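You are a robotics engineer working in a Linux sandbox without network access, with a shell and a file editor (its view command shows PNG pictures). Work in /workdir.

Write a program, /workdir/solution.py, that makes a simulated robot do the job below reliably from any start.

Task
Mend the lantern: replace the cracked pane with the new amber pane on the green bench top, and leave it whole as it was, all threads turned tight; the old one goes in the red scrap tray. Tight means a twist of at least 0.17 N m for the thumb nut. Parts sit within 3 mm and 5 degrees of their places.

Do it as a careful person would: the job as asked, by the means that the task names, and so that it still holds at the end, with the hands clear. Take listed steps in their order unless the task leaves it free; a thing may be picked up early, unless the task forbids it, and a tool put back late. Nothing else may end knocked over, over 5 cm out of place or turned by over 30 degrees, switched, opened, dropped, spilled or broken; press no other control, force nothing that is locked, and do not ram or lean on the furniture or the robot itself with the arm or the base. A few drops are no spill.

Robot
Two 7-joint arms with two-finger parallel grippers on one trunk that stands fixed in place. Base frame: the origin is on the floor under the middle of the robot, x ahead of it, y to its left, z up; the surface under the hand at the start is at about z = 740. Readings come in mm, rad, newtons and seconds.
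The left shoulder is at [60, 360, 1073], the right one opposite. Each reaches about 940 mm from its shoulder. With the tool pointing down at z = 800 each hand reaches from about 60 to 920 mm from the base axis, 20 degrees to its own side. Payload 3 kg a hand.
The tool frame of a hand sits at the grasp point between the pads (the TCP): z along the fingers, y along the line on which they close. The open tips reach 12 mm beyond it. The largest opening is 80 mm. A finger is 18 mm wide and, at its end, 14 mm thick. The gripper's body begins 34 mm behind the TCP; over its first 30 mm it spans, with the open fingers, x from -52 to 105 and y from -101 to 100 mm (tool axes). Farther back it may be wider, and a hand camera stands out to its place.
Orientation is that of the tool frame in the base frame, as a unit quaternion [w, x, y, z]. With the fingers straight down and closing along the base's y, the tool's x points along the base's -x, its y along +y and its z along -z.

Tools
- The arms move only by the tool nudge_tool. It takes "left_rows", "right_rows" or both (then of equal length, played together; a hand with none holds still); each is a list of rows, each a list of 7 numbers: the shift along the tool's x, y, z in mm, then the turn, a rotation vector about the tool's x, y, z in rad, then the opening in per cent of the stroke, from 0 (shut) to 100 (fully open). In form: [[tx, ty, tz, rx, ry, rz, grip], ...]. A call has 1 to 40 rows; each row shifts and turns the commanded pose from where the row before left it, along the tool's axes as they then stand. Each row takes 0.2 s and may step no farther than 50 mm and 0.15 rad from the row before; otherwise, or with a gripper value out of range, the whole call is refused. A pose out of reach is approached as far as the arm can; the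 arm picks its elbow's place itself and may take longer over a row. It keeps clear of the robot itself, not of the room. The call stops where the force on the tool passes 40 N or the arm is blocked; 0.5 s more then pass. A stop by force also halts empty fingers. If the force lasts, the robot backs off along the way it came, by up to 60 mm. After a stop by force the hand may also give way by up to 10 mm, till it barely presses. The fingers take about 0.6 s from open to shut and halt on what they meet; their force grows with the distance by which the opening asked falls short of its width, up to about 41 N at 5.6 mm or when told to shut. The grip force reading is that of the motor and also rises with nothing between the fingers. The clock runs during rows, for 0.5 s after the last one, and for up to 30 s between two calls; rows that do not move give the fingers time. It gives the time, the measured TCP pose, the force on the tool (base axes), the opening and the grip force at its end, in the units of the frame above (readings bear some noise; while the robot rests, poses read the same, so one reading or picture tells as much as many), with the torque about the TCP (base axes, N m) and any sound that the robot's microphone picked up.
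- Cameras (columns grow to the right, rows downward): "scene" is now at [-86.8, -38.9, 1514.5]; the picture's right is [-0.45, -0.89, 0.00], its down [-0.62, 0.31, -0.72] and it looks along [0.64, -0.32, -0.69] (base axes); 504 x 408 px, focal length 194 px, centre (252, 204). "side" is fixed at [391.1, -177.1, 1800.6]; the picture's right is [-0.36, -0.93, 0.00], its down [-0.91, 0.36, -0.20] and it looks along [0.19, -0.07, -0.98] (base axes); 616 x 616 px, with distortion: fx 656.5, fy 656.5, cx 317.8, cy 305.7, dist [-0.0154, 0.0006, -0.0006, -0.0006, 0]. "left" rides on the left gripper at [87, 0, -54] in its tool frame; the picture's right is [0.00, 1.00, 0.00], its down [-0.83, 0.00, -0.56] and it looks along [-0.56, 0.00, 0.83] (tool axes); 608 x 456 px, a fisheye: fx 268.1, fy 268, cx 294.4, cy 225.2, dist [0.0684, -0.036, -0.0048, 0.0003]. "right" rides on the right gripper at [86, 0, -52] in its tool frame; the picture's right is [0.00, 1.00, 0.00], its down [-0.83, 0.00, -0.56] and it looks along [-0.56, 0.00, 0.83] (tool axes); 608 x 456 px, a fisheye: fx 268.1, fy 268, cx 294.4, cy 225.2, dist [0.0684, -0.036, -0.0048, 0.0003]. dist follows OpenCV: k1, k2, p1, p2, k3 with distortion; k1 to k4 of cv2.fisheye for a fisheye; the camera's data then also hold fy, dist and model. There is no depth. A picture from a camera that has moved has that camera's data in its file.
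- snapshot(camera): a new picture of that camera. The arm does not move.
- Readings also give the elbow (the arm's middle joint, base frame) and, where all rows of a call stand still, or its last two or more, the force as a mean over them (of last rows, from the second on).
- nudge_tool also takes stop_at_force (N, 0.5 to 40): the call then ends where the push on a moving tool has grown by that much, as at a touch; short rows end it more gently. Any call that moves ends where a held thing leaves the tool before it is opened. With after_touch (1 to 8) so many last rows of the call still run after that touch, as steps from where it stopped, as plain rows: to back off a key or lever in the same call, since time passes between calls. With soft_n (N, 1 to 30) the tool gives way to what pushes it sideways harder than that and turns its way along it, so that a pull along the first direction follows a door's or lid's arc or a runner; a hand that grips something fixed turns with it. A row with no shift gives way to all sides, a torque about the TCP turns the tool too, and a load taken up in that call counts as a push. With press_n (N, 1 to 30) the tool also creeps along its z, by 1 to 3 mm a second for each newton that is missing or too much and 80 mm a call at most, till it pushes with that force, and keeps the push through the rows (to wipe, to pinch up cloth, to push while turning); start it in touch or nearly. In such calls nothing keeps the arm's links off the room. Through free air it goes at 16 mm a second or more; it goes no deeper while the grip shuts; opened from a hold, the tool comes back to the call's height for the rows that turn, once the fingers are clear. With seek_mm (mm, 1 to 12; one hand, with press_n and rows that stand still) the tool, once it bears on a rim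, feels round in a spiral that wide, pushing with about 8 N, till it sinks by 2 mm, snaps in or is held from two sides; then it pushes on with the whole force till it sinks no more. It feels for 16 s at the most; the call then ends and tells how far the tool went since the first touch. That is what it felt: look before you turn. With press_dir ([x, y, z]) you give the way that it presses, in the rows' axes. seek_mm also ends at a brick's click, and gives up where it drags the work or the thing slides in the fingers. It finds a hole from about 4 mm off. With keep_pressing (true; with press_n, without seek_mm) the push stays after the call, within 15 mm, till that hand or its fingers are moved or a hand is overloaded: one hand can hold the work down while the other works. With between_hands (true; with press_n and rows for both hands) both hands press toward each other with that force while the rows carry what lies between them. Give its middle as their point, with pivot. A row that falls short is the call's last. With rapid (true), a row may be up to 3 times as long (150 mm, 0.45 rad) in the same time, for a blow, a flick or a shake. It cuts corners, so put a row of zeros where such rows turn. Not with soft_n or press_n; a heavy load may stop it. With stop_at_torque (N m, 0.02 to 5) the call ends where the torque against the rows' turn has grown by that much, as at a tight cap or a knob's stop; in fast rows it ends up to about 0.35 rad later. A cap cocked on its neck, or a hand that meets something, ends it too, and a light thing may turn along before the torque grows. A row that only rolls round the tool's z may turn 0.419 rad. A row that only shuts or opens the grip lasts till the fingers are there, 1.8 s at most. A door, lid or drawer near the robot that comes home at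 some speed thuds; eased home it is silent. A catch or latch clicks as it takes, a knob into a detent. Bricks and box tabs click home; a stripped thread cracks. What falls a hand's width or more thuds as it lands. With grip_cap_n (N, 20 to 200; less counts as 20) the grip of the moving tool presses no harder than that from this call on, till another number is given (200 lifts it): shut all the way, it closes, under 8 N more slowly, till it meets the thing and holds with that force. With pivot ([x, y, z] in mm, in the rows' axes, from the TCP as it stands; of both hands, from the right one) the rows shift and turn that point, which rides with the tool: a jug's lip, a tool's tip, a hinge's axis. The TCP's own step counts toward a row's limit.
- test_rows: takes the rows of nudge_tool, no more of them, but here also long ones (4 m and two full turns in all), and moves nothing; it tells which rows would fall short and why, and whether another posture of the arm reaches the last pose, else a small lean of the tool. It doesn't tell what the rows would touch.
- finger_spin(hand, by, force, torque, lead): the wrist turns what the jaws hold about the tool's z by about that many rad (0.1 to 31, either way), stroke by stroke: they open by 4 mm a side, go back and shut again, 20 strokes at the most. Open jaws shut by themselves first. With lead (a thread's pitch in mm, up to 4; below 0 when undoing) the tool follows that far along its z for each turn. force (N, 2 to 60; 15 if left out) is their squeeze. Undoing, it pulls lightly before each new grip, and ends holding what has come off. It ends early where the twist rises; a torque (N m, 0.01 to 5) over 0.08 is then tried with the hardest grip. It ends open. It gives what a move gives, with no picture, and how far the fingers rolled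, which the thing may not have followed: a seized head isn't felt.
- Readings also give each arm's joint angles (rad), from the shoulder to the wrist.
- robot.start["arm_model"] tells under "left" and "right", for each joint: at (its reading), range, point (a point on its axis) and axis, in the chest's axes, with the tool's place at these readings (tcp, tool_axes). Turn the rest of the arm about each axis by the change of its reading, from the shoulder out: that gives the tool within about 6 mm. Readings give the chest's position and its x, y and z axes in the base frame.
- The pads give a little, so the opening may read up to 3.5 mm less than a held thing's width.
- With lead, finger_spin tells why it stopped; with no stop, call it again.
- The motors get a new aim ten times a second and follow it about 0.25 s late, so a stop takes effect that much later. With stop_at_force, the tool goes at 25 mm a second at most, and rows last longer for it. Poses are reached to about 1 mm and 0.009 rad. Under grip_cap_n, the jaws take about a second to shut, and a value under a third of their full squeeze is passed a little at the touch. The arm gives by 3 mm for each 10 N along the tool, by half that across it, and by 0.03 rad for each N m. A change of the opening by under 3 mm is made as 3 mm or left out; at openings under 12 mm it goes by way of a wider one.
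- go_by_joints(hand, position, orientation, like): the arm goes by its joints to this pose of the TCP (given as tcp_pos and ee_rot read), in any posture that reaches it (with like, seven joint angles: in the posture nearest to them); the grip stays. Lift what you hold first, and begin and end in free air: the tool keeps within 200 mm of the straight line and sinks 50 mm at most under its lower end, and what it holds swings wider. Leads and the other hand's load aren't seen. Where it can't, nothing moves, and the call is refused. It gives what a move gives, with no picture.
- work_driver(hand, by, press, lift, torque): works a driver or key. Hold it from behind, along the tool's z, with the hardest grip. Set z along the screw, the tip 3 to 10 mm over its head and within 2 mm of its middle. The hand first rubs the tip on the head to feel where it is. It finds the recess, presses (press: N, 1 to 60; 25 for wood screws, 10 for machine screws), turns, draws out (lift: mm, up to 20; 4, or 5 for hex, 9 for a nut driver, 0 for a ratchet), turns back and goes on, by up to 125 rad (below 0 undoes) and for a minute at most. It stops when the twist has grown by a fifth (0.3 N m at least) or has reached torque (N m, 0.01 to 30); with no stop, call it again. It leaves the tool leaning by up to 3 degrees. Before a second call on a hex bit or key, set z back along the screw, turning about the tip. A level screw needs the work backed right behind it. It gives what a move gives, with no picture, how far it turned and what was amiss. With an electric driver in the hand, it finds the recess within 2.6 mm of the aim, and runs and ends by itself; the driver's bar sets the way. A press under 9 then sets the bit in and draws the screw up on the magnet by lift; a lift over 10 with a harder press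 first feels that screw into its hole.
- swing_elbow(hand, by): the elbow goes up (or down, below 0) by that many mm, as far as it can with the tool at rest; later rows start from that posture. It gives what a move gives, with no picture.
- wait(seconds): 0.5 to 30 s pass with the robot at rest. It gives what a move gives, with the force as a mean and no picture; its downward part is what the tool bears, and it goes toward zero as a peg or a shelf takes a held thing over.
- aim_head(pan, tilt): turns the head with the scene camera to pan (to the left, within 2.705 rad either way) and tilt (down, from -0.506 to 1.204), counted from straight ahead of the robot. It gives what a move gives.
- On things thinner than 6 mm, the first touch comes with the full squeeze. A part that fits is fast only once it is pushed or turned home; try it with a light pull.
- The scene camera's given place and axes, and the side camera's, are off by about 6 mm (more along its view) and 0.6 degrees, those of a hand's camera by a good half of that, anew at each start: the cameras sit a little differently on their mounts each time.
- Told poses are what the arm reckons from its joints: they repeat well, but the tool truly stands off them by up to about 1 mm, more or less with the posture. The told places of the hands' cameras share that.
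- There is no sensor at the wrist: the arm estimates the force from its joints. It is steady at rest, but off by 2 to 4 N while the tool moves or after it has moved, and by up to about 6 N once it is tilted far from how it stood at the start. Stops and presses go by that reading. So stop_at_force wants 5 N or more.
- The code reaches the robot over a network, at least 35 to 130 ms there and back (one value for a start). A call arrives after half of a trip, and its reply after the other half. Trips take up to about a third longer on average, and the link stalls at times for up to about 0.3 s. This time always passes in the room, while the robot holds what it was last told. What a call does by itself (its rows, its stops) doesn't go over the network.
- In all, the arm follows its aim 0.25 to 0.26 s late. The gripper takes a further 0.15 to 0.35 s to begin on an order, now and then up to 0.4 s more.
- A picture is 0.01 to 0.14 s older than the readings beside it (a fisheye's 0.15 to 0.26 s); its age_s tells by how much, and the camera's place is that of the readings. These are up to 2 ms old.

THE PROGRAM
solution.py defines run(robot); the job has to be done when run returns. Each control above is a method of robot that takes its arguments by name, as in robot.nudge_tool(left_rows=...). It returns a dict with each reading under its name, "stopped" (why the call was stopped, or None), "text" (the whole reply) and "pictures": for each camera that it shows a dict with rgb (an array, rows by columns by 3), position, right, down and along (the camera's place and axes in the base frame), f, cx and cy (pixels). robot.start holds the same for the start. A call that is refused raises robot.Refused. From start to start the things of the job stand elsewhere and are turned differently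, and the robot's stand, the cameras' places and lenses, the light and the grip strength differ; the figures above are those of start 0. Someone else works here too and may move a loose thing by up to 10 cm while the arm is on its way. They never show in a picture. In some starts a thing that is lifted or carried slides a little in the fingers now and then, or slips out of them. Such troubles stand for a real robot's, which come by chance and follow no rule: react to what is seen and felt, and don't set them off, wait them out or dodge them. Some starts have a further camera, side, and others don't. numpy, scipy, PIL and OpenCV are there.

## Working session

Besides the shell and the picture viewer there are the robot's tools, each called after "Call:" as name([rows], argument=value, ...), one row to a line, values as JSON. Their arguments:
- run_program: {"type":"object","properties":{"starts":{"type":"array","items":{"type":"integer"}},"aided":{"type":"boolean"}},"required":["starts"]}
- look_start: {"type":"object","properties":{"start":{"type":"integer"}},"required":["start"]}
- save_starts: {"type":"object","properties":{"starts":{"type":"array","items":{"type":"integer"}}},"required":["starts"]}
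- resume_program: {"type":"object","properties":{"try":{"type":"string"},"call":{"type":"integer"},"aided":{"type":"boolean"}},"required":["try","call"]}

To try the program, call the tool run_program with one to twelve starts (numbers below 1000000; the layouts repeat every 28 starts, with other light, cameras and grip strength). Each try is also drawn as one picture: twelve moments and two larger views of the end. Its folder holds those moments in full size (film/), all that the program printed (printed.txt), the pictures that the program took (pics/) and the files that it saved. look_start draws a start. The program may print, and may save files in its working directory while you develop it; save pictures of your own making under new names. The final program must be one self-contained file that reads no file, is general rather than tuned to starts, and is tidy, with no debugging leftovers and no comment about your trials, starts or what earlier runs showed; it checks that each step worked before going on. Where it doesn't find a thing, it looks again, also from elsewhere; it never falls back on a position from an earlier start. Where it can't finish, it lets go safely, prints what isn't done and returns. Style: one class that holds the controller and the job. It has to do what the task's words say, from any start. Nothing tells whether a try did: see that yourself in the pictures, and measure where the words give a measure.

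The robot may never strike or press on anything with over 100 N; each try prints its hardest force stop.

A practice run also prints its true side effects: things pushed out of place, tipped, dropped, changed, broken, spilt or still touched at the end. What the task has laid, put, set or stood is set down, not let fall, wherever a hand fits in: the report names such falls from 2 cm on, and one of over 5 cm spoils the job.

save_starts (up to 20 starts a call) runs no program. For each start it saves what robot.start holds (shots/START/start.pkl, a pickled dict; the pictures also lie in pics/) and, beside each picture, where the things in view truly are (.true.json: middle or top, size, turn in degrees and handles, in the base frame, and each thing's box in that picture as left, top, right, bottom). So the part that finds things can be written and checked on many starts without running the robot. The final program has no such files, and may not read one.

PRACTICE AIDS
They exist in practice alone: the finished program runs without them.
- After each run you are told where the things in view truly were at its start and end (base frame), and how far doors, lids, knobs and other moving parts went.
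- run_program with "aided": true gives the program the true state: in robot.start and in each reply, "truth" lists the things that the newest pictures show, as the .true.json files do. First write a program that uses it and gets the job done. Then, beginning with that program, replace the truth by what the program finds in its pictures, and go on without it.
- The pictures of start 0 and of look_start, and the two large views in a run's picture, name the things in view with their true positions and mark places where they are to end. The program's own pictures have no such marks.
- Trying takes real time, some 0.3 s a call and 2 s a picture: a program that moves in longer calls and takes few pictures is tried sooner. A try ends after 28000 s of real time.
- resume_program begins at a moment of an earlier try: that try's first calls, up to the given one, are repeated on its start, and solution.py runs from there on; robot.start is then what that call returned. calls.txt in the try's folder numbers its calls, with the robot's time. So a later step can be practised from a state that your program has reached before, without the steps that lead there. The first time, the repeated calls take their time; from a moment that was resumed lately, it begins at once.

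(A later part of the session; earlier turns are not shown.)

```bash
cd /workdir; cat src/c_vision.py
```

```text
# --------------------------------------------------------------------------------- vision

FLAT = (20, 20, 0, 0, 0, 0.3)  # the play of a thing that stands on the bench
LOOSE = (10, 10, 8, 0.15, 0.15, 0.3)  # and of one that has fallen
CELL = 4.0  # the grid of the map of the bench


def make_view(picture, mount=np.eye(4), hidden_by=()):
    """A picture with its colours scaled to the bench top's, and the camera that took it."""
    rgb = picture["rgb"].astype(np.float32)
    soft = cv2.GaussianBlur(rgb, (0, 0), 1.5)[::3, ::3].reshape(-1, 3) + 1
    red, green, blue = np.log(soft).T
    bench = soft[(2 * green - red - blue > 0.3) & (green > red + 0.05) & (green > blue) & (soft[:, 1] > 40)]
    if len(bench) > 100:
        rgb *= PALETTE[0, 0] / np.median(bench[bench[:, 1] >= np.median(bench[:, 1])], 0)
    told = np.eye(4)
    told[:3] = np.stack([picture[k] for k in ("right", "down", "along", "position")], 1)
    rgb = cv2.GaussianBlur(rgb, (0, 0), 0.7)
    yellow = 100 * (1 - (rgb[..., 2:] + 8) / (rgb[..., :2].max(-1, keepdims=True) + 8))
    return Record(rgb=rgb, channels=np.dstack([rgb, yellow]), told=told, T=told @ mount, hidden_by=list(hidden_by),
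                  focal=np.array([picture["f"], picture.get("fy", picture["f"])]),
                  centre=np.array([picture["cx"], picture["cy"]]),
                  dist=picture["dist"] if picture.get("model") == "fisheye" else None)


def lens(view, angle):
    """How far from the centre, in focal lengths, a ray at this angle to the axis is imaged."""
    if view.dist is None:
        return np.tan(np.minimum(angle, 1.5))
    return angle * np.polyval([*view.dist[::-1], 1.0], np.minimum(angle, 1.3) ** 2)


def project(view, points, T=None):
    T = view.T if T is None else T
    local = (points - T[:3, 3]) @ T[:3, :3]
    radius = np.hypot(local[..., 0], local[..., 1]) + 1e-9
    scale = lens(view, np.arctan2(radius, local[..., 2])) / radius
    return local[..., :2] * scale[..., None] * view.focal + view.centre


def rays_through(view, pixels):
    flat = (pixels - view.centre) / view.focal
    table = np.linspace(0, 1.45, 300)
    angle = np.interp(np.linalg.norm(flat, axis=-1), lens(view, table), table)[..., None]
    return np.concatenate([unit(flat) * np.sin(angle), np.cos(angle)], -1) @ view.T[:3, :3].T


def in_picture(view, pixels, margin=3):
    rows, columns = view.rgb.shape[:2]
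    inside = ((pixels > margin) & (pixels < (columns - margin, rows - margin))).all(-1)
    if view.dist is not None:
        inside &= np.linalg.norm((pixels - view.centre) / view.focal, axis=-1) < 1.1
    return inside


def sample(image, pixels):
    pixels = pixels.astype(np.float32)
    return cv2.remap(image, pixels[..., 0], pixels[..., 1], cv2.INTER_LINEAR)


def cast(origin, rays, things):
    """For each ray the distance to the first solid, its material and whether its top is hit."""
    depth = np.full(len(rays), np.inf)
    material = np.zeros(len(rays), int)
    top = np.zeros(len(rays), bool)
    for item in things:
        start = carry_points(inverse(item.T), origin)
        ways = rays @ item.T[:3, :3] + 1e-12
        upward = np.abs(item.T[2, :3]) > 0.7
        for s in item.solids:
            o = start - s.middle
            close = np.flatnonzero((ways @ o) ** 2 > o @ o - s.half @ s.half)
            way = ways[close]
            a, b = (-s.half - o) / way, (s.half - o) / way
            near, far = np.minimum(a, b), np.maximum(a, b)
            if s.round:
                square = (way[:, :2] ** 2).sum(1)
                middle = -(way[:, :2] @ o[:2]) / square
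                spread = middle ** 2 - (o[:2] @ o[:2] - s.half[0] ** 2) / square
                spread = np.where(spread > 0, np.sqrt(np.abs(spread)), -1e6)
                near[:, :2], far[:, :2] = (middle - spread)[:, None], (middle + spread)[:, None]
            enter = near.max(1)
            hit = (enter < far.min(1)) & (enter > 0) & (enter < depth[close])
            at = close[hit]
            depth[at], material[at], top[at] = enter[hit], s.material, upward[near[hit].argmax(1)]
    return depth, material, top


def edge_points(solids, eye=np.zeros(3)):
    """Points along the solids' edges and outlines as seen from eye, and the edges' directions."""
    points, directions = [], []

    def line(middle, axis, half):
        count = max(2, int(half / 1.5))
        direction = np.eye(3)[axis]
        points.append(middle + np.outer((np.arange(count) + 0.5) / count * 2 - 1, direction * half))
        directions.append(np.tile(direction, (count, 1)))

    for s in solids:
        if s.round:
            around = np.linspace(0, 2 * np.pi, int(8 + 3 * s.half[0]), endpoint=False)
            outward = np.stack([np.cos(around), np.sin(around), 0 * around], 1)
            toward = eye - s.middle
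            graze = np.arccos(min(1.0, s.half[0] / (np.hypot(*toward[:2]) + 1e-9)))
            for sign in (-1, 1):
                points.append(s.middle + outward * s.half[0] + sign * s.half[2] * UP)
                directions.append(np.cross(UP, outward))
                line(s.middle + heading(bearing(toward) + sign * graze) * s.half[0], 2, s.half[2])
        else:
            for axis in range(3):
                for signs in ((0, 1, 1), (0, 1, -1), (0, -1, 1), (0, -1, -1)):
                    line(s.middle + np.roll(signs, axis) * s.half, axis, s.half[axis])
    return np.concatenate(points), np.concatenate(directions)


def find_edges(view, item, others, reach):
    """Look, up to reach pixels across each visible edge of the item, for the change of colour
    that is due there. Gives the model points, the pixels found, their normals and weights."""
    eye = view.T[:3, 3]
    points, directions = edge_points([s for s in item.solids if s.sharp], carry_points(inverse(item.T), eye))
    world = carry_points(item.T, points)
    pixels = project(view, world)
    along = project(view, carry_points(item.T, points + directions)) - pixels
    normals = unit(along)[:, ::-1] * (1, -1)
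    sides = np.concatenate([pixels - normals, pixels + normals])
    hits = cast(eye, rays_through(view, sides), [item, *others, *view.hidden_by])
    depth, material, top = (h.reshape(2, -1) for h in hits)
    distance = np.linalg.norm(world - eye, axis=1)
    own = cast(eye, unit(world - eye), [item, *others, *view.hidden_by])[0] > distance - 1.0
    # Brass mirrors its surroundings, so its outline is told by its yellowness alone.
    brass = np.diff((material == MATERIALS.index("brass")) * 100.0, axis=0).T
    change = np.hstack([np.diff(PALETTE[material, top.astype(int)], axis=0)[0] * (brass == 0), brass])
    keep = (own & np.isfinite(depth).any(0) & (np.linalg.norm(change, axis=1) > 25)
            & (material != MATERIALS.index("hand")).all(0) & in_picture(view, pixels, reach + 2))
    points, pixels, normals, change = points[keep], pixels[keep], normals[keep], unit(change[keep])
    if not keep.any():
        return points, pixels, normals, np.zeros(0)
    offsets = np.arange(-reach - 1.5, reach + 1.6, 0.5)
    profile = (sample(view.channels, pixels[:, None] + normals[:, None] * offsets[:, None]) * change[:, None]).sum(-1)
    slope, offsets = profile[:, 4:] - profile[:, :-4], offsets[2:-2]
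    peak = (slope[:, 1:-1] >= slope[:, :-2]) & (slope[:, 1:-1] > slope[:, 2:])
    merit = peak * np.sqrt(np.maximum(slope[:, 1:-1], 0)) / (1 + (offsets[1:-1] / reach) ** 2)
    best = merit.argmax(1) + 1
    before, here, after = (slope[np.arange(len(best)), best + k] for k in (-1, 0, 1))
    shift = offsets[best] + 0.25 * np.clip((after - before) / np.maximum(2 * here - before - after, 1e-6), -1, 1)
    weights = np.clip((here - 5) / 20, 0, 1) * (merit.max(1) > 0)
    return points, pixels + normals * shift[:, None], normals, weights


def fit(item, views, others=(), play=FLAT, reaches=(8, 5, 3, 2, 2), axes=None, mount_play=(0,) * 6):
    """Move the item, and with mount_play also the camera on its mount, till the edges agree.
    play is how far it may be off along and about level axes, or those given. Gives the pose,
    the share of the edges that were found where they are due, and their number."""
    axes = levelled(item.T) if axes is None else axes
    offset, mount = inverse(axes) @ item.T, inverse(views[0].told) @ views[0].T
    spread = np.array([*play, *mount_play], float)
    if all(s.round for s in item.solids) and abs(offset[2, 2]) > 0.9:
        spread[5] = 0
    free = np.flatnonzero(spread)
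    state = np.zeros(12)

    def placed(s):
        return axes @ pose(s[:3], s[3:6]) @ offset

    def misses(s, found):
        T, camera = placed(s), mount @ pose(s[6:9], s[9:])
        return np.concatenate([((project(v, carry_points(T, points), v.told @ camera) - pixels) * normals).sum(1)
                               for v, (points, pixels, normals, _) in zip(views, found)])

    for reach in reaches:
        found = [find_edges(view, thing(item.solids, placed(state)), others, reach) for view in views]
        weights = np.concatenate([f[3] for f in found])
        if (weights > 0).sum() < 8:
            return Record(T=item.T, share=0.0, count=0)
        for _ in range(3):
            miss = misses(state, found)
            slopes = np.stack([(misses(state + np.eye(12)[k] * spread[k] * 1e-3, found) - miss) * 1e3 for k in free], 1)
            trust = weights / (1 + (miss / (0.3 * reach)) ** 2)
            normal = slopes.T @ (slopes * trust[:, None]) + np.eye(len(free))
            state[free] -= spread[free] * np.linalg.solve(normal, slopes.T @ (trust * miss) + state[free] / spread[free])
        for view in views:
            view.T = view.told @ mount @ pose(state[6:9], state[9:])
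    agreed = (np.abs(misses(state, found)) < 1.0) & (weights > 0)
    return Record(T=placed(state), share=agreed.mean(), count=int(agreed.sum()))


def likeness(view, material):
    """For each pixel 1 where it has the material's colour and -1 where it has not."""
    rgb = view.rgb + 8
    traits = np.log(rgb[..., 0] / rgb[..., 1]), np.log(rgb[..., 2] / rgb[..., 1]), view.rgb.mean(-1)
    inside = [(trait > low) & (trait < high) for trait, (low, high) in zip(traits, TINTS[material])]
    return np.all(inside, 0).astype(np.float32) * 2 - 1


def level_grid(middle, cells, step):
    """The points of a level square around middle, 2 * cells + 1 across."""
    ticks = np.arange(-cells, cells + 1) * step
    return middle + np.stack([*np.meshgrid(ticks, ticks), np.zeros((len(ticks),) * 2)], -1)


def plan_view(view, material, grid, others=()):
    """The likeness to the material at each point of the grid; 0 where the point can't be seen."""
    pixels = project(view, grid)
    seen = in_picture(view, pixels)
    sight = grid[seen] - view.T[:3, 3]
    seen[seen] = cast(view.T[:3, 3], unit(sight), [*view.hidden_by, *others])[0] > np.linalg.norm(sight, axis=1) - 3
    return sample(likeness(view, material), pixels) * seen


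def survey(views, material, grid, others):
    """The likeness to the material on the grid, as the mean of the views that see each point."""
    plans = np.array([plan_view(view, material, grid, others) for view in views])
    return (plans.sum(0) / np.maximum(np.count_nonzero(plans, 0), 1)).astype(np.float32)


def top_marks(solids, ground=None, rim=8.0):
    """A pattern for search: the tops of these solids have their colour and what lies around them
    has not. With ground, the height of the bench, there is bare bench around the whole."""
    ticks = np.arange(-110, 110.1, 2.0)
    points = np.stack(np.meshgrid(ticks, ticks), -1).reshape(-1, 2)

    def outside(group):
        return np.min([np.linalg.norm(points - s.middle[:2], axis=1) - s.half[0] if s.round
                       else (np.abs(points - s.middle[:2]) - s.half[:2]).max(1) for s in group], 0)

    marks = []
    for material, level in sorted({(s.material, s.middle[2] + s.half[2]) for s in solids}):
        beyond = outside([s for s in solids if (s.material, s.middle[2] + s.half[2]) == (material, level)])
        marks += [(MATERIALS[material], level, points[(beyond < 0) & (beyond > -2 * rim)], 1),
                  (MATERIALS[material], level, points[(beyond > 1.5) & (beyond < 1.5 + rim)], -1)]
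    if ground is not None:
        beyond = outside(solids)
        marks.append(("bench", ground, points[(beyond > rim) & (beyond < 3 * rim)], 1))
    return marks


def leaflet_marks():
    """A pattern for search: the white margins of the leaflet's front, and the bench before it."""
    def row(along, height, ahead=0.0):
        return np.stack([along, np.full(len(along), -68 + 0.268 * height - ahead)], 1)

    whole, ends, past = np.linspace(-205, 205, 60), np.r_[-207:-200:3, 201:208:3], np.r_[-226:-213:3, 214:227:3]
    return [("white", 4, row(whole, 4), 1), ("bench", 0, row(whole, 0, 6), 1), ("bench", 4, row(whole, 4), -1),
            ("white", 283, row(whole, 283), 1),
            *[("white", h, row(along, h), sign) for h in (40, 120) for along, sign in ((ends, 1), (past, -1))]]


def search(views, marks, around, radius, yaws, others=(), step=2.5, count=3):
    """The best places for a pattern near the point around, whose z is the height of the part's
    foot. marks holds (material, height, points, 1 for is or -1 for is not). Gives (score, pose)."""
    extent = int(max(np.linalg.norm(points, axis=1).max() for _, _, points, _ in marks) / step) + 1
    cells = int(radius / step) + extent
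    maps = {(material, level): survey(views, material, level_grid(around + level * UP, cells, step), others)
            for material, level in {mark[:2] for mark in marks}}
    scores = []
    for yaw in yaws:
        kernels = {key: np.zeros((2 * extent + 1,) * 2, np.float32) for key in maps}
        for material, level, points, sign in marks:
            at = np.round(points @ upright(0, 0, 0, yaw)[:2, :2].T / step).astype(int) + extent
            np.add.at(kernels[material, level], (at[:, 1], at[:, 0]), sign / len(points) / len(marks))
        scores.append(sum(cv2.matchTemplate(maps[key], kernels[key], cv2.TM_CCORR) for key in maps))
    scores, best = np.array(scores), []
    for _ in range(count):
        k, row, column = np.unravel_index(scores.argmax(), scores.shape)
        x, y = around[:2] + (np.array([column, row]) + extent - cells) * step
        best.append((float(scores[k, row, column]), upright(x, y, around[2], yaws[k])))
        scores[:, max(0, row - 8):row + 9, max(0, column - 8):column + 9] = -1
    return best


def poll(view, solids, things, pixels):
    """The rays through these pixels, how far each runs free of the known things, and its vote:
    -1 if it doesn't show the solids' material, 1 if it does and nothing known explains that."""
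    material, eye = MATERIALS[solids[0].material], view.T[:3, 3]
    rays = rays_through(view, pixels).reshape(-1, 3)
    depth, behind, _ = cast(eye, rays, [*things, *view.hidden_by])
    votes = (sample(likeness(view, material), pixels) * in_picture(view, pixels)).ravel()
    alike = [MATERIALS.index(name) for name in ("hand", "motley", *(WARM if material in WARM else [material]))]
    votes[(votes > 0) & (np.isinf(depth) | np.isin(behind, alike))] = 0
    return Record(eye=eye, rays=rays, depth=depth, votes=votes)


def sightings(view, solids, things):
    """The places of patches that may be a stray part like this, the largest first."""
    rows, columns = view.rgb.shape[:2]
    pixels = np.stack(np.meshgrid(np.arange(0, columns, 2.0), np.arange(0, rows, 2.0)), -1)
    seen = poll(view, solids, things, pixels)
    patches = cv2.morphologyEx((seen.votes > 0).reshape(pixels.shape[:2]).astype(np.uint8), cv2.MORPH_OPEN, np.ones((3, 3)))
    labels = cv2.connectedComponents(cv2.dilate(patches, np.ones((3, 3))))[1].ravel() * patches.ravel()
    depth = np.where(labels > 0, seen.depth, 0)
    areas = np.bincount(labels, (2 * depth / view.focal[0]) ** 2) / size_of(solids) ** 2
    return [seen.eye + (seen.rays * depth[:, None])[labels == label].mean(0)
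            for label in np.argsort(-areas) if 0.02 < areas[label] < 2]


def poll_around(view, solids, things, place):
    """A poll of the part of the view in which such a part at about this place would lie."""
    step = size_of(solids) * view.focal[0] / np.linalg.norm(place - view.T[:3, 3]) / 20
    return poll(view, solids, things, project(view, place) + level_grid(0, 20, step)[..., :2])


def votes_for(item, polls):
    """The votes of the rays that meet the item."""
    return np.concatenate([p.votes[cast(p.eye, p.rays, [item])[0] < p.depth] for p in polls])


def tumbled_pose(solids, polls, place, floor, seed):
    """The pose near place and above floor, turned in any way, in which the solids win most votes."""
    points, size = outline([thing(solids, np.eye(4))]), size_of(solids)

    def placed(s):
        T = pose(turn=(s[3], s[4], 0)) @ upright(0, 0, 0, s[5])
        turned = carry_points(T, points)
        return shifted(T, (*(place[:2] + s[:2] - turned.mean(0)[:2]), floor + max(0, s[2]) - turned[:, 2].min()))

    lifted = place[2] - floor + 20
    bounds = [(-10 - size / 3, 10 + size / 3)] * 2 + [(-lifted, lifted), (-np.pi, np.pi), (-np.pi, np.pi), (0, np.pi)]
    return placed(differential_evolution(lambda s: -votes_for(thing(solids, placed(s)), polls).sum(), bounds,
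                                         maxiter=30, popsize=8, tol=0.02, seed=seed, polish=False).x)


def crack_share(view, T, things):
    """How much of the face of the pane at T is crossed by pale lines; -1 if it isn't seen well."""
    eye = view.T[:3, 3]
    toward = unit(carry_points(inverse(T), eye) - PANE[0].middle)
    x, z = np.meshgrid(np.arange(-36, 36.1, 1.0), np.arange(14, 74.1, 1.0))
    points = carry_points(T, np.stack([x, np.full_like(x, 2.5 * np.sign(toward[1])), z], -1))
    pixels, sight = project(view, points), (points - eye).reshape(-1, 3)
    clear = cast(eye, unit(sight), [*things, *view.hidden_by])[0] > np.linalg.norm(sight, axis=1) - 1
    seen = cv2.erode((clear.reshape(x.shape) & in_picture(view, pixels)).astype(np.uint8), np.ones((7, 7))) > 0
    if abs(toward[1]) < 0.45 or seen.mean() < 0.45:
        return -1.0
    blue = cv2.GaussianBlur(sample(view.rgb, pixels)[..., 2], (0, 0), 0.8)
    return (cv2.morphologyEx(blue, cv2.MORPH_TOPHAT, np.ones((11, 11)))[seen] > 10).mean()


def pane_shift(view, T):
    """How far a pane that is seen edge-on stands from T along its length, by where its foot ends."""
    side = np.sign(carry_points(inverse(T), view.T[:3, 3])[0])
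    along = np.arange(26.5, 66.6, 0.25)
    red, green, _ = sample(view.rgb, project(view, carry_points(T, np.outer(side * along, (1, 0, 0))))[None])[0].T
    return side * (along[2 + np.argmax((red - green)[:-4] - (red - green)[4:])] - 46.5)


def distance_to(item, points):
    """For each point its distance from the item; below 0 inside it."""
    local = carry_points(inverse(item.T), points)
    least = np.full(len(local), np.inf)
    for s in item.solids:
        beyond = np.abs(local - s.middle) - s.half
        if s.round:
            beyond = np.stack([np.linalg.norm((local - s.middle)[:, :2], axis=1) - s.half[0], beyond[:, 2]], 1)
        least = np.minimum(least, np.linalg.norm(np.maximum(beyond, 0), axis=1) + np.minimum(beyond.max(1), 0))
    return least


def outline(things):
    """Points on the things' edges, about 9 mm apart."""
    return np.concatenate([carry_points(item.T, edge_points(item.solids)[0][::3]) for item in things])


def size_of(solids):
    """The diagonal of the box round the solids."""
    return np.linalg.norm(np.ptp(outline([thing(solids, np.eye(4))]), axis=0))


def footprint(item, corner):
    """The polygon that the item covers on a map whose first cell lies at corner."""
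    return cv2.convexHull(np.round((outline([item]) - corner)[:, :2] / CELL).astype(np.int32))
```

```bash
cd /workdir; cat src/d_job.py; cat src/e_job.py
```

```text
# ---------------------------------------------------------------------------------- the job

BENCH = 740.0
ROLLS = (-3.63, 2.05)  # what the last joint can do, counted from where the camera faces the shoulder
EASY_ROLLS = (-3.1, 1.6)  # what it can do wherever the elbow is
STRETCH = (250.0, 716.0)  # how far the wrist may be from the shoulder
GIVE = 0.35  # how far the arm yields along the tool for each newton
PITCH, THREAD = 1.0, 6.0  # a nut's rise per turn, and how far it is screwed on
NUT_GRIP = 15.5  # the height of the TCP over a nut's underside
TIGHT = 0.17  # N m
PULL = 0.1  # the last of a nut's way goes in turns this short
QUARTERS = np.arange(4) * np.pi / 2
MOUNT_PLAY = (4, 4, 8, 0.01, 0.01, 0.01)

# For each kind of part: its width where it is held, the opening to go round it, the tool's poses
# on it, how far it rises before it is free of its seat, and the turn after which it looks the same.
KINDS = {
    "nut": dict(solids=NUT, width=24.0, opening=36.0, depth=8.0, period=0.25, marks=top_marks(NUT[:1], 0),
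                grasps=[tool_down((0, 0, NUT_GRIP), yaw) for yaw in np.arange(0, 2 * np.pi, 0.25)]),
    "roof": dict(solids=ROOF, width=27.0, opening=50.0, depth=20.0, period=np.pi / 2, marks=top_marks(ROOF[:1], 0),
                 grasps=[tool_down((0, 0, 42), yaw) for yaw in QUARTERS]),
    "frame": dict(solids=FRAME, width=24.0, opening=42.0, depth=34.0, period=np.pi / 2, marks=top_marks(FRAME, 0),
                  grasps=[upright(0, 0, 0, side) @ tool_down((0, -WALL, 14), yaw)
                          for side in QUARTERS for yaw in (0, np.pi)]),
    "pane": dict(solids=PANE, width=5.0, opening=22.0, depth=88.0, period=np.pi, marks=top_marks(PANE + RACK, -8),
                 grasps=[tool_down((0, 0, PANE_TOP - 8), yaw) for yaw in (0, np.pi)]),
}
# Grasps for a pane that stands too far off for a hand that points straight down.
LEANING_GRASPS = [upright(0, 0, 0, side) @ tool_down((-back, 0, PANE_TOP - 10), 0) @ pose(turn=(0, lean, 0))
                  @ upright(0, 0, 0, turn) for lean in np.arange(0.1, 0.9, 0.05) for back in (12, 22, 33)
                  for side in (0, np.pi) for turn in (0, np.pi)]
LEANS = np.arange(-0.75, 0.76, 0.075)
# How a nut can come to rest: on its foot, on its head or on its rim.
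NUT_LIES = [np.eye(4), pose((0, 0, 22), (np.pi, 0, 0)),
            *[upright(0, 0, 12, yaw) @ pose((-13, 0, 0), (0, np.pi / 2, 0)) for yaw in np.arange(0, 6.2, np.pi / 6)]]


def new_part(kind, name, home=None):
    """A part that is seated at home, its pose in the lantern, or else stands on its own at T."""
    return Record(**KINDS[kind], kind=kind, name=name, home=home, seated=home is not None, T=None, spot=None)


class Slipped(RuntimeError):
    """The held part has left the fingers."""


class LanternMender:
    def __init__(self, robot):
        self.robot, self.state = robot, robot.start
        self.use("right")
        self.mount = np.eye(4)  # where the hand's camera truly sits, from where it is told to
        self.held, self.hold = None, None  # the part in the hand, and its pose in the tool frame
        self.nuts = [new_part("nut", "a thumb nut", upright(x, y, SEAT["nut"], 0)) for x, y in STUDS]
        self.roof = new_part("roof", "the roof", upright(0, 0, SEAT["roof"], 0))
        self.frame = new_part("frame", "the frame", upright(0, 0, SEAT["frame"], 0))
        self.panes = [new_part("pane", "a pane", upright(0, 0, 0, yaw) @ pose((0, -WALL, SEAT["pane"])))
                      for yaw in QUARTERS]
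        self.new_pane = new_part("pane", "the new pane")
        self.new_pane.solids = PANE + RACK  # till it is lifted, the two are sought as one
        self.parts = [*self.nuts, self.roof, self.frame, *self.panes, self.new_pane]
        self.lantern = thing(BODY, None, kind="lantern", name="the lantern", period=np.pi)
        self.tray = thing(TRAY, None, kind="tray", name="the scrap tray", period=np.pi,
                          marks=top_marks([solid("red", (-85, 85), (-75, 75), (0, 25))], 0))
        self.rack, self.fixtures = thing(RACK, None), []
        self.old_pane = self.cells = self.bare = self.leeway = None
        self.assemble()

    # ------------------------------------------------------------------------------ the arm

    def use(self, hand):
        self.hand, self.side = hand, 1 if hand == "right" else -1
        self.shoulder = np.add(self.robot.start["chest position"], self.robot.start["arm_model"][hand]["point"][0])
        self.aim, self.opening = self.tool(), min(80.0, self.read("gripper_width"))

    def read(self, name):
        return self.state[f"{self.hand}_{name}"]

    def tool(self):
        w, x, y, z = self.read("ee_rot")
        return pose(self.read("tcp_pos"), Rotation.from_quat([x, y, z, w]).as_rotvec())

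    def play(self, poses, openings=None, **options):
        """Run one row for each pose, with these openings or the present one. True if nothing stopped them."""
        steps = list(zip(poses, openings or [self.opening] * len(poses)))
        for first in range(0, len(steps), 40):
            rows = []
            for T, self.opening in steps[first:first + 40]:
                row = [*(inverse(self.aim) @ T)[:3, 3], *turn_between(self.aim, T), self.opening / 0.8]
                rows.append(np.round(row, 6).tolist())
                self.aim = T
            self.state = self.robot.nudge_tool(**{f"{self.hand}_rows": rows}, **options)
            if self.state["stopped"] or "seek_mm" in options:
                self.aim = self.tool()
            if "press_n" in options and not self.state["stopped"]:
                self.aim = at_height(self.aim, self.tool()[2, 3] - GIVE * options["press_n"])
            if self.held and self.read("gripper_width") < self.held.width - 3.6:
                raise Slipped(f"{self.held.name} slipped out of the fingers")
            if self.state["stopped"]:
                return False
        return True

    def set_opening(self, width):
        self.play([self.aim], [width])

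    def heed_reading(self):
        """In free air, take half of what the tool lacks of its aim for a lasting error."""
        self.aim = self.aim @ pose((inverse(self.aim) @ self.tool())[:3, 3] / 2, turn_between(self.aim, self.tool()) / 2)

    def wrist(self, T):
        out = T[:3, 3] - self.shoulder
        return T[:3, 3] - 207 * T[:3, 2] - 88 * unit(out - T[:3, 2] * (out @ T[:3, 2]))

    def yaw_for(self, place, roll):
        return bearing(place - self.shoulder) + np.pi - self.side * roll

    def attitude(self, T):
        """The hand's lean from straight down, as a rotation vector, and the roll of its last joint."""
        lean = unit(np.cross(-UP, T[:3, 2])) * np.arccos(np.clip(-T[2, 2], -1, 1))
        roll = self.side * (self.yaw_for(T[:3, 3], 0) - yaw_of(pose(turn=-lean) @ T))
        return lean, wrapped(roll - np.mean(ROLLS)) + np.mean(ROLLS)

    def stretch(self, T):
        return np.linalg.norm(self.wrist(T) - self.shoulder)

    def reaches(self, T):
        """Whether the arm gets there. Far out, the elbow has no choice and the whole roll can be used."""
        least, most = ROLLS if self.stretch(T) > 550 else EASY_ROLLS
        return STRETCH[0] < self.stretch(T) < STRETCH[1] and least <= self.attitude(T)[1] <= most

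    def line(self, A, B, step=40.0):
        """The poses of a straight move, rolling the way that the last joint can follow."""
        ends = []
        for T in (A, B):
            lean, roll = self.attitude(T)
            ends.append(np.array([*T[:3, 3], *lean, self.yaw_for(T[:3, 3], roll)]))
        change = ends[1] - ends[0]
        count = max(np.linalg.norm(change[:3]) / step, (np.linalg.norm(change[3:6]) + abs(change[6])) / 0.14)
        return [pose(s[:3], s[3:6]) @ tool_down((0, 0, 0), s[6]) for s in np.linspace(*ends, int(count) + 2)[1:]]

    def move(self, goal, step=40.0, rest=0, **options):
        return self.play(self.line(self.aim, goal, step) + [goal] * rest, **options)

    def align(self, goal):
        """Go exactly to a pose close by, through free air."""
        for _ in range(3):
            self.move(goal, step=15, rest=1)
            self.heed_reading()
            if gap(self.tool(), goal) < 0.7:
                break

    def descend(self, goal, step=2.0):
        """Go gently down to goal, or till the hand bears on something. Tells how far it stays above."""
        for _ in range(6):
            before = self.tool()[2, 3]
            if self.move(goal, step, stop_at_force=6) or not goal[2, 3] + 2 < self.tool()[2, 3] < before - 1:
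                break
        return self.tool()[2, 3] - goal[2, 3]

    # ------------------------------------------------------------------------ finding a way

    def assemble(self):
        """Bring the lantern's model, and the pattern it is sought by, up to date with its parts."""
        def solids(parts, count=None):
            return [s for part in parts if part.seated for s in moved(part.solids[:count], part.home)]

        self.lantern.solids = BODY + solids(self.parts)
        topmost = (solids([self.roof, *self.nuts], 1) or solids([self.frame])
                   or BODY[:1] + POSTS + solids(self.parts))
        self.lantern.marks = top_marks(topmost)

    def where(self, part):
        return self.lantern.T @ part.home if part.seated else part.T

    def parked(self, part):
        return not part.seated and part.T[2, 3] < BENCH + 4 and tilt_of(part.T) < 0.1

    def things(self, but=None):
        """All that is known to stand on the bench."""
        loose = [part for part in self.parts if not part.seated and part is not self.held]
        return [item for item in (self.lantern, self.tray, self.rack, *self.fixtures, *loose)
                if item is not but and item.T is not None]

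    def rooms(self, poses, width=None, things=None):
        """For each pose of the tool, how far hand and forearm stay off the things and the bench.
        With width, the fingers at that opening count too, and so does the part that they hold."""
        things = self.things() if things is None else things
        moving = [thing(HAND, np.eye(4))]
        if width is not None:
            moving += [thing(fingers(width), np.eye(4))] + ([thing(self.held.solids, self.hold)] if self.held else [])
        fixed, own = outline(things), outline(moving)
        for T in poses:
            points, theirs = carry_points(T, own), carry_points(inverse(T), fixed)
            forearm = self.wrist(T) + np.outer(np.arange(0, 300, 20), unit(self.shoulder - self.wrist(T)))
            yield min(points[:, 2].min() - BENCH, *(distance_to(item, theirs).min() for item in moving),
                      *(distance_to(item, points).min() for item in things),
                      *(distance_to(item, forearm).min() - 60 for item in things))

    def route(self, goal):
        """The poses of the lowest way to goal that keeps clear of everything, if there is one."""
        start = self.aim
        margin = min(20, *self.rooms([start, goal], self.opening)) - 1.5
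        routes = [[start, goal]] if gap(start, goal) < 40 else []
        for first, back in ((0, 0), (0, 100), (100, 100)):
            for level in BENCH + np.arange(80, 420, 30):
                leave, arrive = (at_height(T, max(level, T[2, 3], goal[2, 3])) for T in (start, goal))
                ways = ((leave, first), (leave, back), (arrive, back), (arrive, first))
                routes.append([start, *(shifted(T, by * heading(bearing(self.shoulder - T[:3, 3]))) for T, by in ways), goal])
        for route in routes:
            legs = [(A, B) for A, B in zip(route, route[1:]) if not np.allclose(A, B)]
            probes = [T for leg in legs for T in self.line(*leg, step=20)]
            if (all(STRETCH[0] - 25 < self.stretch(T) < STRETCH[1] + 4 for T in probes)
                    and all(room > margin for room in self.rooms(probes, self.opening))):
                return [T for A, B in legs for T in self.line(A, B) + [B]] + [goal] * 3
        return None

    def travel(self, goal):
        route = self.route(goal)
        if route is None:
            raise RuntimeError("there is no clear way for the arm")
        if not self.play(route):
            raise RuntimeError("the arm met something on its way")
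        if np.linalg.norm(self.tool()[:3, 3] - goal[:3, 3]) > 8 or np.linalg.norm(turn_between(self.tool(), goal)) > 0.05:
            raise RuntimeError("the arm falls short of where it has to go")
        self.heed_reading()

    def usable(self, poses, margin=15.0, width=None):
        """Those of the poses that are in reach and leave the hand this much room."""
        poses = [T for T in poses if self.reaches(T)]
        return [T for T, room in zip(poses, self.rooms(poses, width)) if room > margin]

    def best_of(self, options, margin=2.5):
        """The key of the option whose tool poses are all in reach, with most room and least strain."""
        options = [(key, poses) for key, poses in options if all(map(self.reaches, poses))]
        rooms = self.rooms([T for _, poses in options for T in poses])
        ranked = []
        for key, poses in options:
            room = min([next(rooms) for _ in poses])
            strain = max(3 * abs(self.attitude(T)[1]) + 40 * np.linalg.norm(self.attitude(T)[0])
                         + 0.5 * max(0, self.stretch(T) - 690) for T in poses)
            if room > margin:
                ranked.append((min(room, 20) - strain - 0.01 * len(ranked), key))
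        return max(ranked, key=lambda entry: entry[0])[1] if ranked else None

    def carry_pose(self, T, period, margin=2.5):
        """The tool's pose that has the held part at T, or turned from there by some periods."""
        poses = [T @ upright(0, 0, 0, yaw) @ inverse(self.hold) for yaw in np.arange(0, 6.28, period)]
        return self.best_of([(tool, [tool, raised(tool, 60)]) for tool in poses], margin)

    # ------------------------------------------------------------------------------ looking

    def view_of(self, picture):
        hidden_by = [thing(PALM + fingers(self.read("gripper_width")), self.tool())]
        if self.held:
            hidden_by.append(thing(self.held.solids, self.tool() @ self.hold))
        return make_view(picture, self.mount, hidden_by)

    def look(self):
        return self.view_of(self.robot.snapshot(camera=self.hand)["pictures"][self.hand])

    def tour(self, places):
        """The views from those of the places to which there is a way, one by one."""
        for place in places:
            if self.route(place):
                self.travel(place)
                yield self.look()

    def refit(self, item, views, **options):
        """Correct the item's pose by these views. False if it isn't there."""
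        found = fit(item, views, self.things(but=item), **options)
        if found.share > 0.4 and found.count > 25:
            item.T = found.T
            return True
        return False

    def guesses(self, item, views, around, radius):
        """Where these views may show the item upright, around a point at the height of its foot."""
        first = -item.period / 2 + (0 if item.T is None else yaw_of(item.T))
        places = search(views, item.marks, around, radius, first + np.arange(0, item.period, 0.1), self.things(but=item))
        return [T for score, T in places if score > 0.6 * places[0][0] > 0.12]

    def best_fit(self, item, views, guesses, **options):
        """The best of the fits that begin at these poses, leaving out those onto a twin of the item."""
        others = self.things(but=item)
        twins = [self.where(nut) for nut in self.nuts if nut is not item and nut.solids is item.solids]
        fits = [fit(thing(item.solids, T), views, others, **options) for T in guesses]
        return max((found for found in fits if found.count > 15 and all(gap(found.T, T) > 20 for T in twins)),
                   key=lambda found: found.share * found.count, default=Record(share=0.0, count=0))

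    def pick_out(self, item, views, around, radius, **options):
        """Give the item the pose in which these views show it. False if they don't."""
        found = self.best_fit(item, views, self.guesses(item, views, around, radius), **options)
        if found.share > 0.35:
            item.T = found.T
        return found.share > 0.35

    def lookouts(self, place, heights):
        """Poses from which the camera sees the bench around this place."""
        aside = (170, -170) if self.held and self.held.kind in ("roof", "frame") else (0, 150, -150)
        poses = [tool_down((*place[:2], BENCH + height), self.yaw_for(place, roll)) @ pose((back, across, 0))
                 for height in heights for roll in (0, -1.5, 1.4, -2.9) for back in (30, 150) for across in aside]
        return self.usable(poses, width=self.opening)

    def make_out(self, item, views, around, radius):
        """Like pick_out, but a part may have come to rest in any way, on the bench or on the lantern."""
        foot = np.array([*around[:2], BENCH])
        if item.kind not in KINDS:
            return self.pick_out(item, views, foot, radius)
        seat = self.lantern.T @ item.home
        if item.kind == "pane":
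            guesses = [seat, self.rack.T] if item is self.new_pane else [seat]
            found = self.best_fit(item, views, guesses, play=(3, 2, 0, 0, 0, 0.03))
        else:
            guesses = self.guesses(item, views, foot, radius)
            if np.linalg.norm(around[:2] - self.lantern.T[:2, 3]) < 150:
                for level in seat[2, 3] + np.arange(0, item.depth + 6, 12):
                    guesses += self.guesses(item, views, np.array([*around[:2], level]), min(radius, 130))[:1]
            lies = NUT_LIES if item.kind == "nut" else [np.eye(4)]
            found = self.best_fit(item, views, [T @ lie for T in guesses for lie in lies], play=LOOSE)
        if found.share > 0.45:
            item.T = found.T
            if self.parked(item):
                item.T = at_height(levelled(item.T), BENCH)
        return found.share > 0.45

    def find(self, item):
        """Look for a thing that isn't where it was last seen, from high up and then from close by."""
        last = item.T[:3, 3]
        for view in self.tour(self.lookouts(last, (260, 360))[::2][:10]):
            if self.make_out(item, [view], last, 330):
                near = self.lookouts(item.T[:3, 3], (outline([item])[:, 2].max() + 100 - BENCH, 260))[:18]
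                views = list(self.tour(near[::max(1, len(near) // 3)][:3]))
                if self.make_out(item, views or [view], item.T[:3, 3], 25):
                    return
        raise RuntimeError(f"{item.name} can't be found")

    def locate(self, item, view=None):
        """Fix a thing's pose from where the hand is. True if it was still about where it had been."""
        last, views = item.T, [view or self.look()]
        found = fit(item, views, self.things(but=item))
        if found.share < 0.55 and tilt_of(last) < 0.1:
            elsewhere = self.best_fit(item, views, self.guesses(item, views, last[:3, 3], 120))
            found = max(found, elsewhere, key=lambda other: other.share)
        if found.share < 0.4 or found.count < 25:
            self.find(item)
            return False
        item.T = found.T
        return gap(item.T, last) < 6 and abs(turn_between(item.T, last)[2]) < 0.1

    def check_hold(self, view):
        """See how the part sits in the fingers: as it was grasped, unless it has clearly slid down."""
        tool, bare = self.tool(), Record(**{**vars(view), "hidden_by": view.hidden_by[:1]})
        part = view.hidden_by[1]
        if self.held.kind == "pane":  # it is seen edge-on, which tells too little
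            return
        stiff = self.held.kind != "nut"
        found = fit(part, [bare], self.things(), (1.5, 0.3, 0.5, *np.multiply(stiff, (0.008, 0.01, 0.02))), (5, 3, 2, 2), tool)
        slid = max((fit(thing(part.solids, raised(part.T, -by)), [bare], self.things(),
                        (2, 0.3, 2, *np.multiply(stiff, (0.03, 0.05, 0.02))), (8, 5, 3, 2, 2), tool)
                    for by in (0, 4, 8, 12)), key=lambda other: other.share)
        found = slid if slid.share > found.share + 0.15 else found
        if found.share > 0.35:
            part.T, self.hold = found.T, inverse(tool) @ found.T

    def tray_holds_pane(self):
        """Whether a good part of a pane shows on the floor of the tray."""
        floor = carry_points(self.tray.T, level_grid(9 * UP, 18, CELL))
        return any((plan_view(view, "amber", floor, [self.tray]) > 0).sum() * CELL ** 2 > 0.4 * 93 * PANE_TOP
                   for view in self.tour(self.lookouts(self.tray.T[:3, 3], (200, 280))[:4]))

    def find_lantern(self):
        """Find the lantern with either hand's camera, and take the nearer arm for the job."""
        for lookout in (None, (450, 150, 0), (550, 350, 0), (450, 150, -2.9)):
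            seen = []
            for hand in ("left", "right"):
                self.use(hand)
                if lookout:
                    place = np.array([lookout[0], -self.side * lookout[1], BENCH + 410])
                    self.move(at_height(self.aim, place[2]))
                    self.move(tool_down(place, self.yaw_for(place, lookout[2])), rest=4)
                around = np.array([self.aim[0, 3] + 100, self.aim[1, 3], BENCH])
                seen += search([self.look()], self.lantern.marks, around, 400, np.arange(0, np.pi, 0.1), step=4, count=1)
            score, T = max(seen, key=lambda entry: entry[0])
            if score > 0.4:
                self.lantern.T = T
                break
        else:
            raise RuntimeError("the lantern can't be found")
        for hand in ("right", "left") if T[1, 3] > 0 else ("left", "right"):
            self.use(hand)
            self.opening = 80.0
            self.move(at_height(self.aim, BENCH + 400))
            if (hand == "left") != (T[1, 3] > 0):
                self.move(tool_down((300, -430 * self.side, BENCH + 410), np.pi))

    def survey_bench(self):
        """From high up, find the leaflet, the tray, the new pane and where the bench is bare."""
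        middle = self.lantern.T[:3, 3]
        views = []
        for roll, shift in ((0, (90, -200)), (0, (90, 200)), (0, (30, 0)), (-2.9, (0, 0))):
            self.move(tool_down(middle + 370 * UP, self.yaw_for(middle, roll)) @ pose((*shift, 0)), rest=4)
            views.append(self.look())
        if not self.pick_out(self.lantern, views[2:], middle, 150, reaches=(8, 5, 3, 3), mount_play=MOUNT_PLAY):
            raise RuntimeError("the lantern can't be found")
        self.mount_camera(views[2], views)
        facing = bearing(middle) - np.pi / 2
        (score, T), = search(views, leaflet_marks(), middle, 400, facing + np.arange(-1.6, 1.6, 0.05), [self.lantern], 4, 1)
        if score > 0.4:
            (_, T), = search(views, leaflet_marks(), T[:3, 3], 20, yaw_of(T) + np.arange(-0.08, 0.08, 0.015), [self.lantern], 2, 1)
            self.fixtures = [thing(BOARD, T @ board) for board in BOARDS]
        return views

    def mount_camera(self, fitted, views):
        self.mount = inverse(fitted.told) @ fitted.T
        for view in views:
            view.T = view.told @ self.mount

    def pick_out_around(self, item, views, height):
        """Find a thing on the bench near the lantern; if these views don't show it, in new ones."""
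        middle = self.lantern.T[:3, 3]
        around = middle + height * UP
        if self.pick_out(item, views, around, 450):
            return
        for yaw in np.arange(0, 2 * np.pi, np.pi / 3):
            for view in self.tour(self.lookouts(middle + 200 * heading(yaw), (360,))[:1]):
                if self.pick_out(item, [view], around + 200 * heading(yaw), 300):
                    return
        raise RuntimeError(f"{item.name} can't be found")

    def take_stock(self):
        self.find_lantern()
        high = self.survey_bench()
        close = self.calibrate()
        self.mount_camera(close[0], high)
        self.pick_out_around(self.tray, high, 0)
        self.pick_out_around(self.new_pane, high, 8)
        self.rack.T, self.lantern.period = self.new_pane.T, np.pi / 2  # no thing is ever turned round far
        self.map_bare_bench(high + close)
        self.spot_crack(close)
        self.plan_parking()

    def map_bare_bench(self, views):
        """Note where any of the views shows bare bench, and that a wall rises from its back edge."""
        self.cells = level_grid(self.lantern.T[:3, 3], 150, CELL)
        seen = np.max([plan_view(view, "bench", self.cells) for view in views], 0) > 0.5
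        self.bare = cv2.morphologyEx(seen.astype(np.uint8), cv2.MORPH_CLOSE, np.ones((3, 3)))
        middle, sides, angle = cv2.minAreaRect(self.cells[cv2.erode(self.bare, np.ones((7, 7))) > 0][:, :2].astype(np.float32))
        back = heading(np.radians(angle) + np.pi / 2 * (sides[0] > sides[1]))
        back *= np.sign(back[:2] @ middle)
        edge = np.array([*middle, BENCH]) + back * (min(sides) / 2 + 3 * CELL)
        self.fixtures.append(thing(ROOM_WALL, upright(*edge, bearing(back) - np.pi / 2)))

    def side_lookouts(self):
        """For each pane a pose, if there is one, from which the camera sees it from outside."""
        middle, places = self.lantern.T[:3, 3], []
        for pane in self.panes:
            outward = bearing(self.where(pane)[:3, 3] - middle)
            poses = [tool_down(middle + 170 * UP + far * heading(outward + aside), outward + turn) @ pose((-87, 0, 0))
                     for far in (217, 185, 155) for aside in (0, 0.4, -0.4) for turn in (0, 0.45, -0.45, 0.9, -0.9)]
            places += self.usable(poses, width=self.opening)[:1]
        return places

    def spot_crack(self, views):
        """Take as the old pane the one that shows pale lines, or else the only one that can't be seen."""
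        shares = np.array([max(crack_share(view, self.where(pane), [self.lantern]) for view in views)
                           for pane in self.panes])
        second, most = np.sort(shares)[-2:]
        if most > 0.1 and most > 2 * second:
            self.old_pane = self.panes[shares.argmax()]
        elif most < 0.06 and (shares < 0).sum() == 1:
            self.old_pane = self.panes[shares.argmin()]
        else:
            raise RuntimeError("it isn't clear which pane is cracked")
        self.old_pane.name, self.new_pane.home = "the cracked pane", self.old_pane.home

    def calibrate(self):
        """Look at the lantern from all round, which also tells how the camera sits on the hand."""
        for _ in range(3):
            middle = self.lantern.T[:3, 3]
            above = [tool_down(middle + height * UP, self.yaw_for(middle, roll))
                     for height, roll in ((280, -3.0), (200, -2.9), (200, -1.5), (200, 1.3))]
            places = self.usable(above, width=self.opening) + self.side_lookouts()
            views = list(self.tour(sorted(places, key=lambda T: self.attitude(T)[1])))
            if (self.refit(self.lantern, views, reaches=(12, 8, 8, 5, 3, 2, 2), mount_play=MOUNT_PLAY)
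                    and all(fit(self.lantern, [view], play=(0.1, 0.1, 0, 0, 0, 0), reaches=(2,)).share > 0.35 for view in views)):
                return views
            self.find(self.lantern)
        raise RuntimeError("the lantern can't be made out")
```

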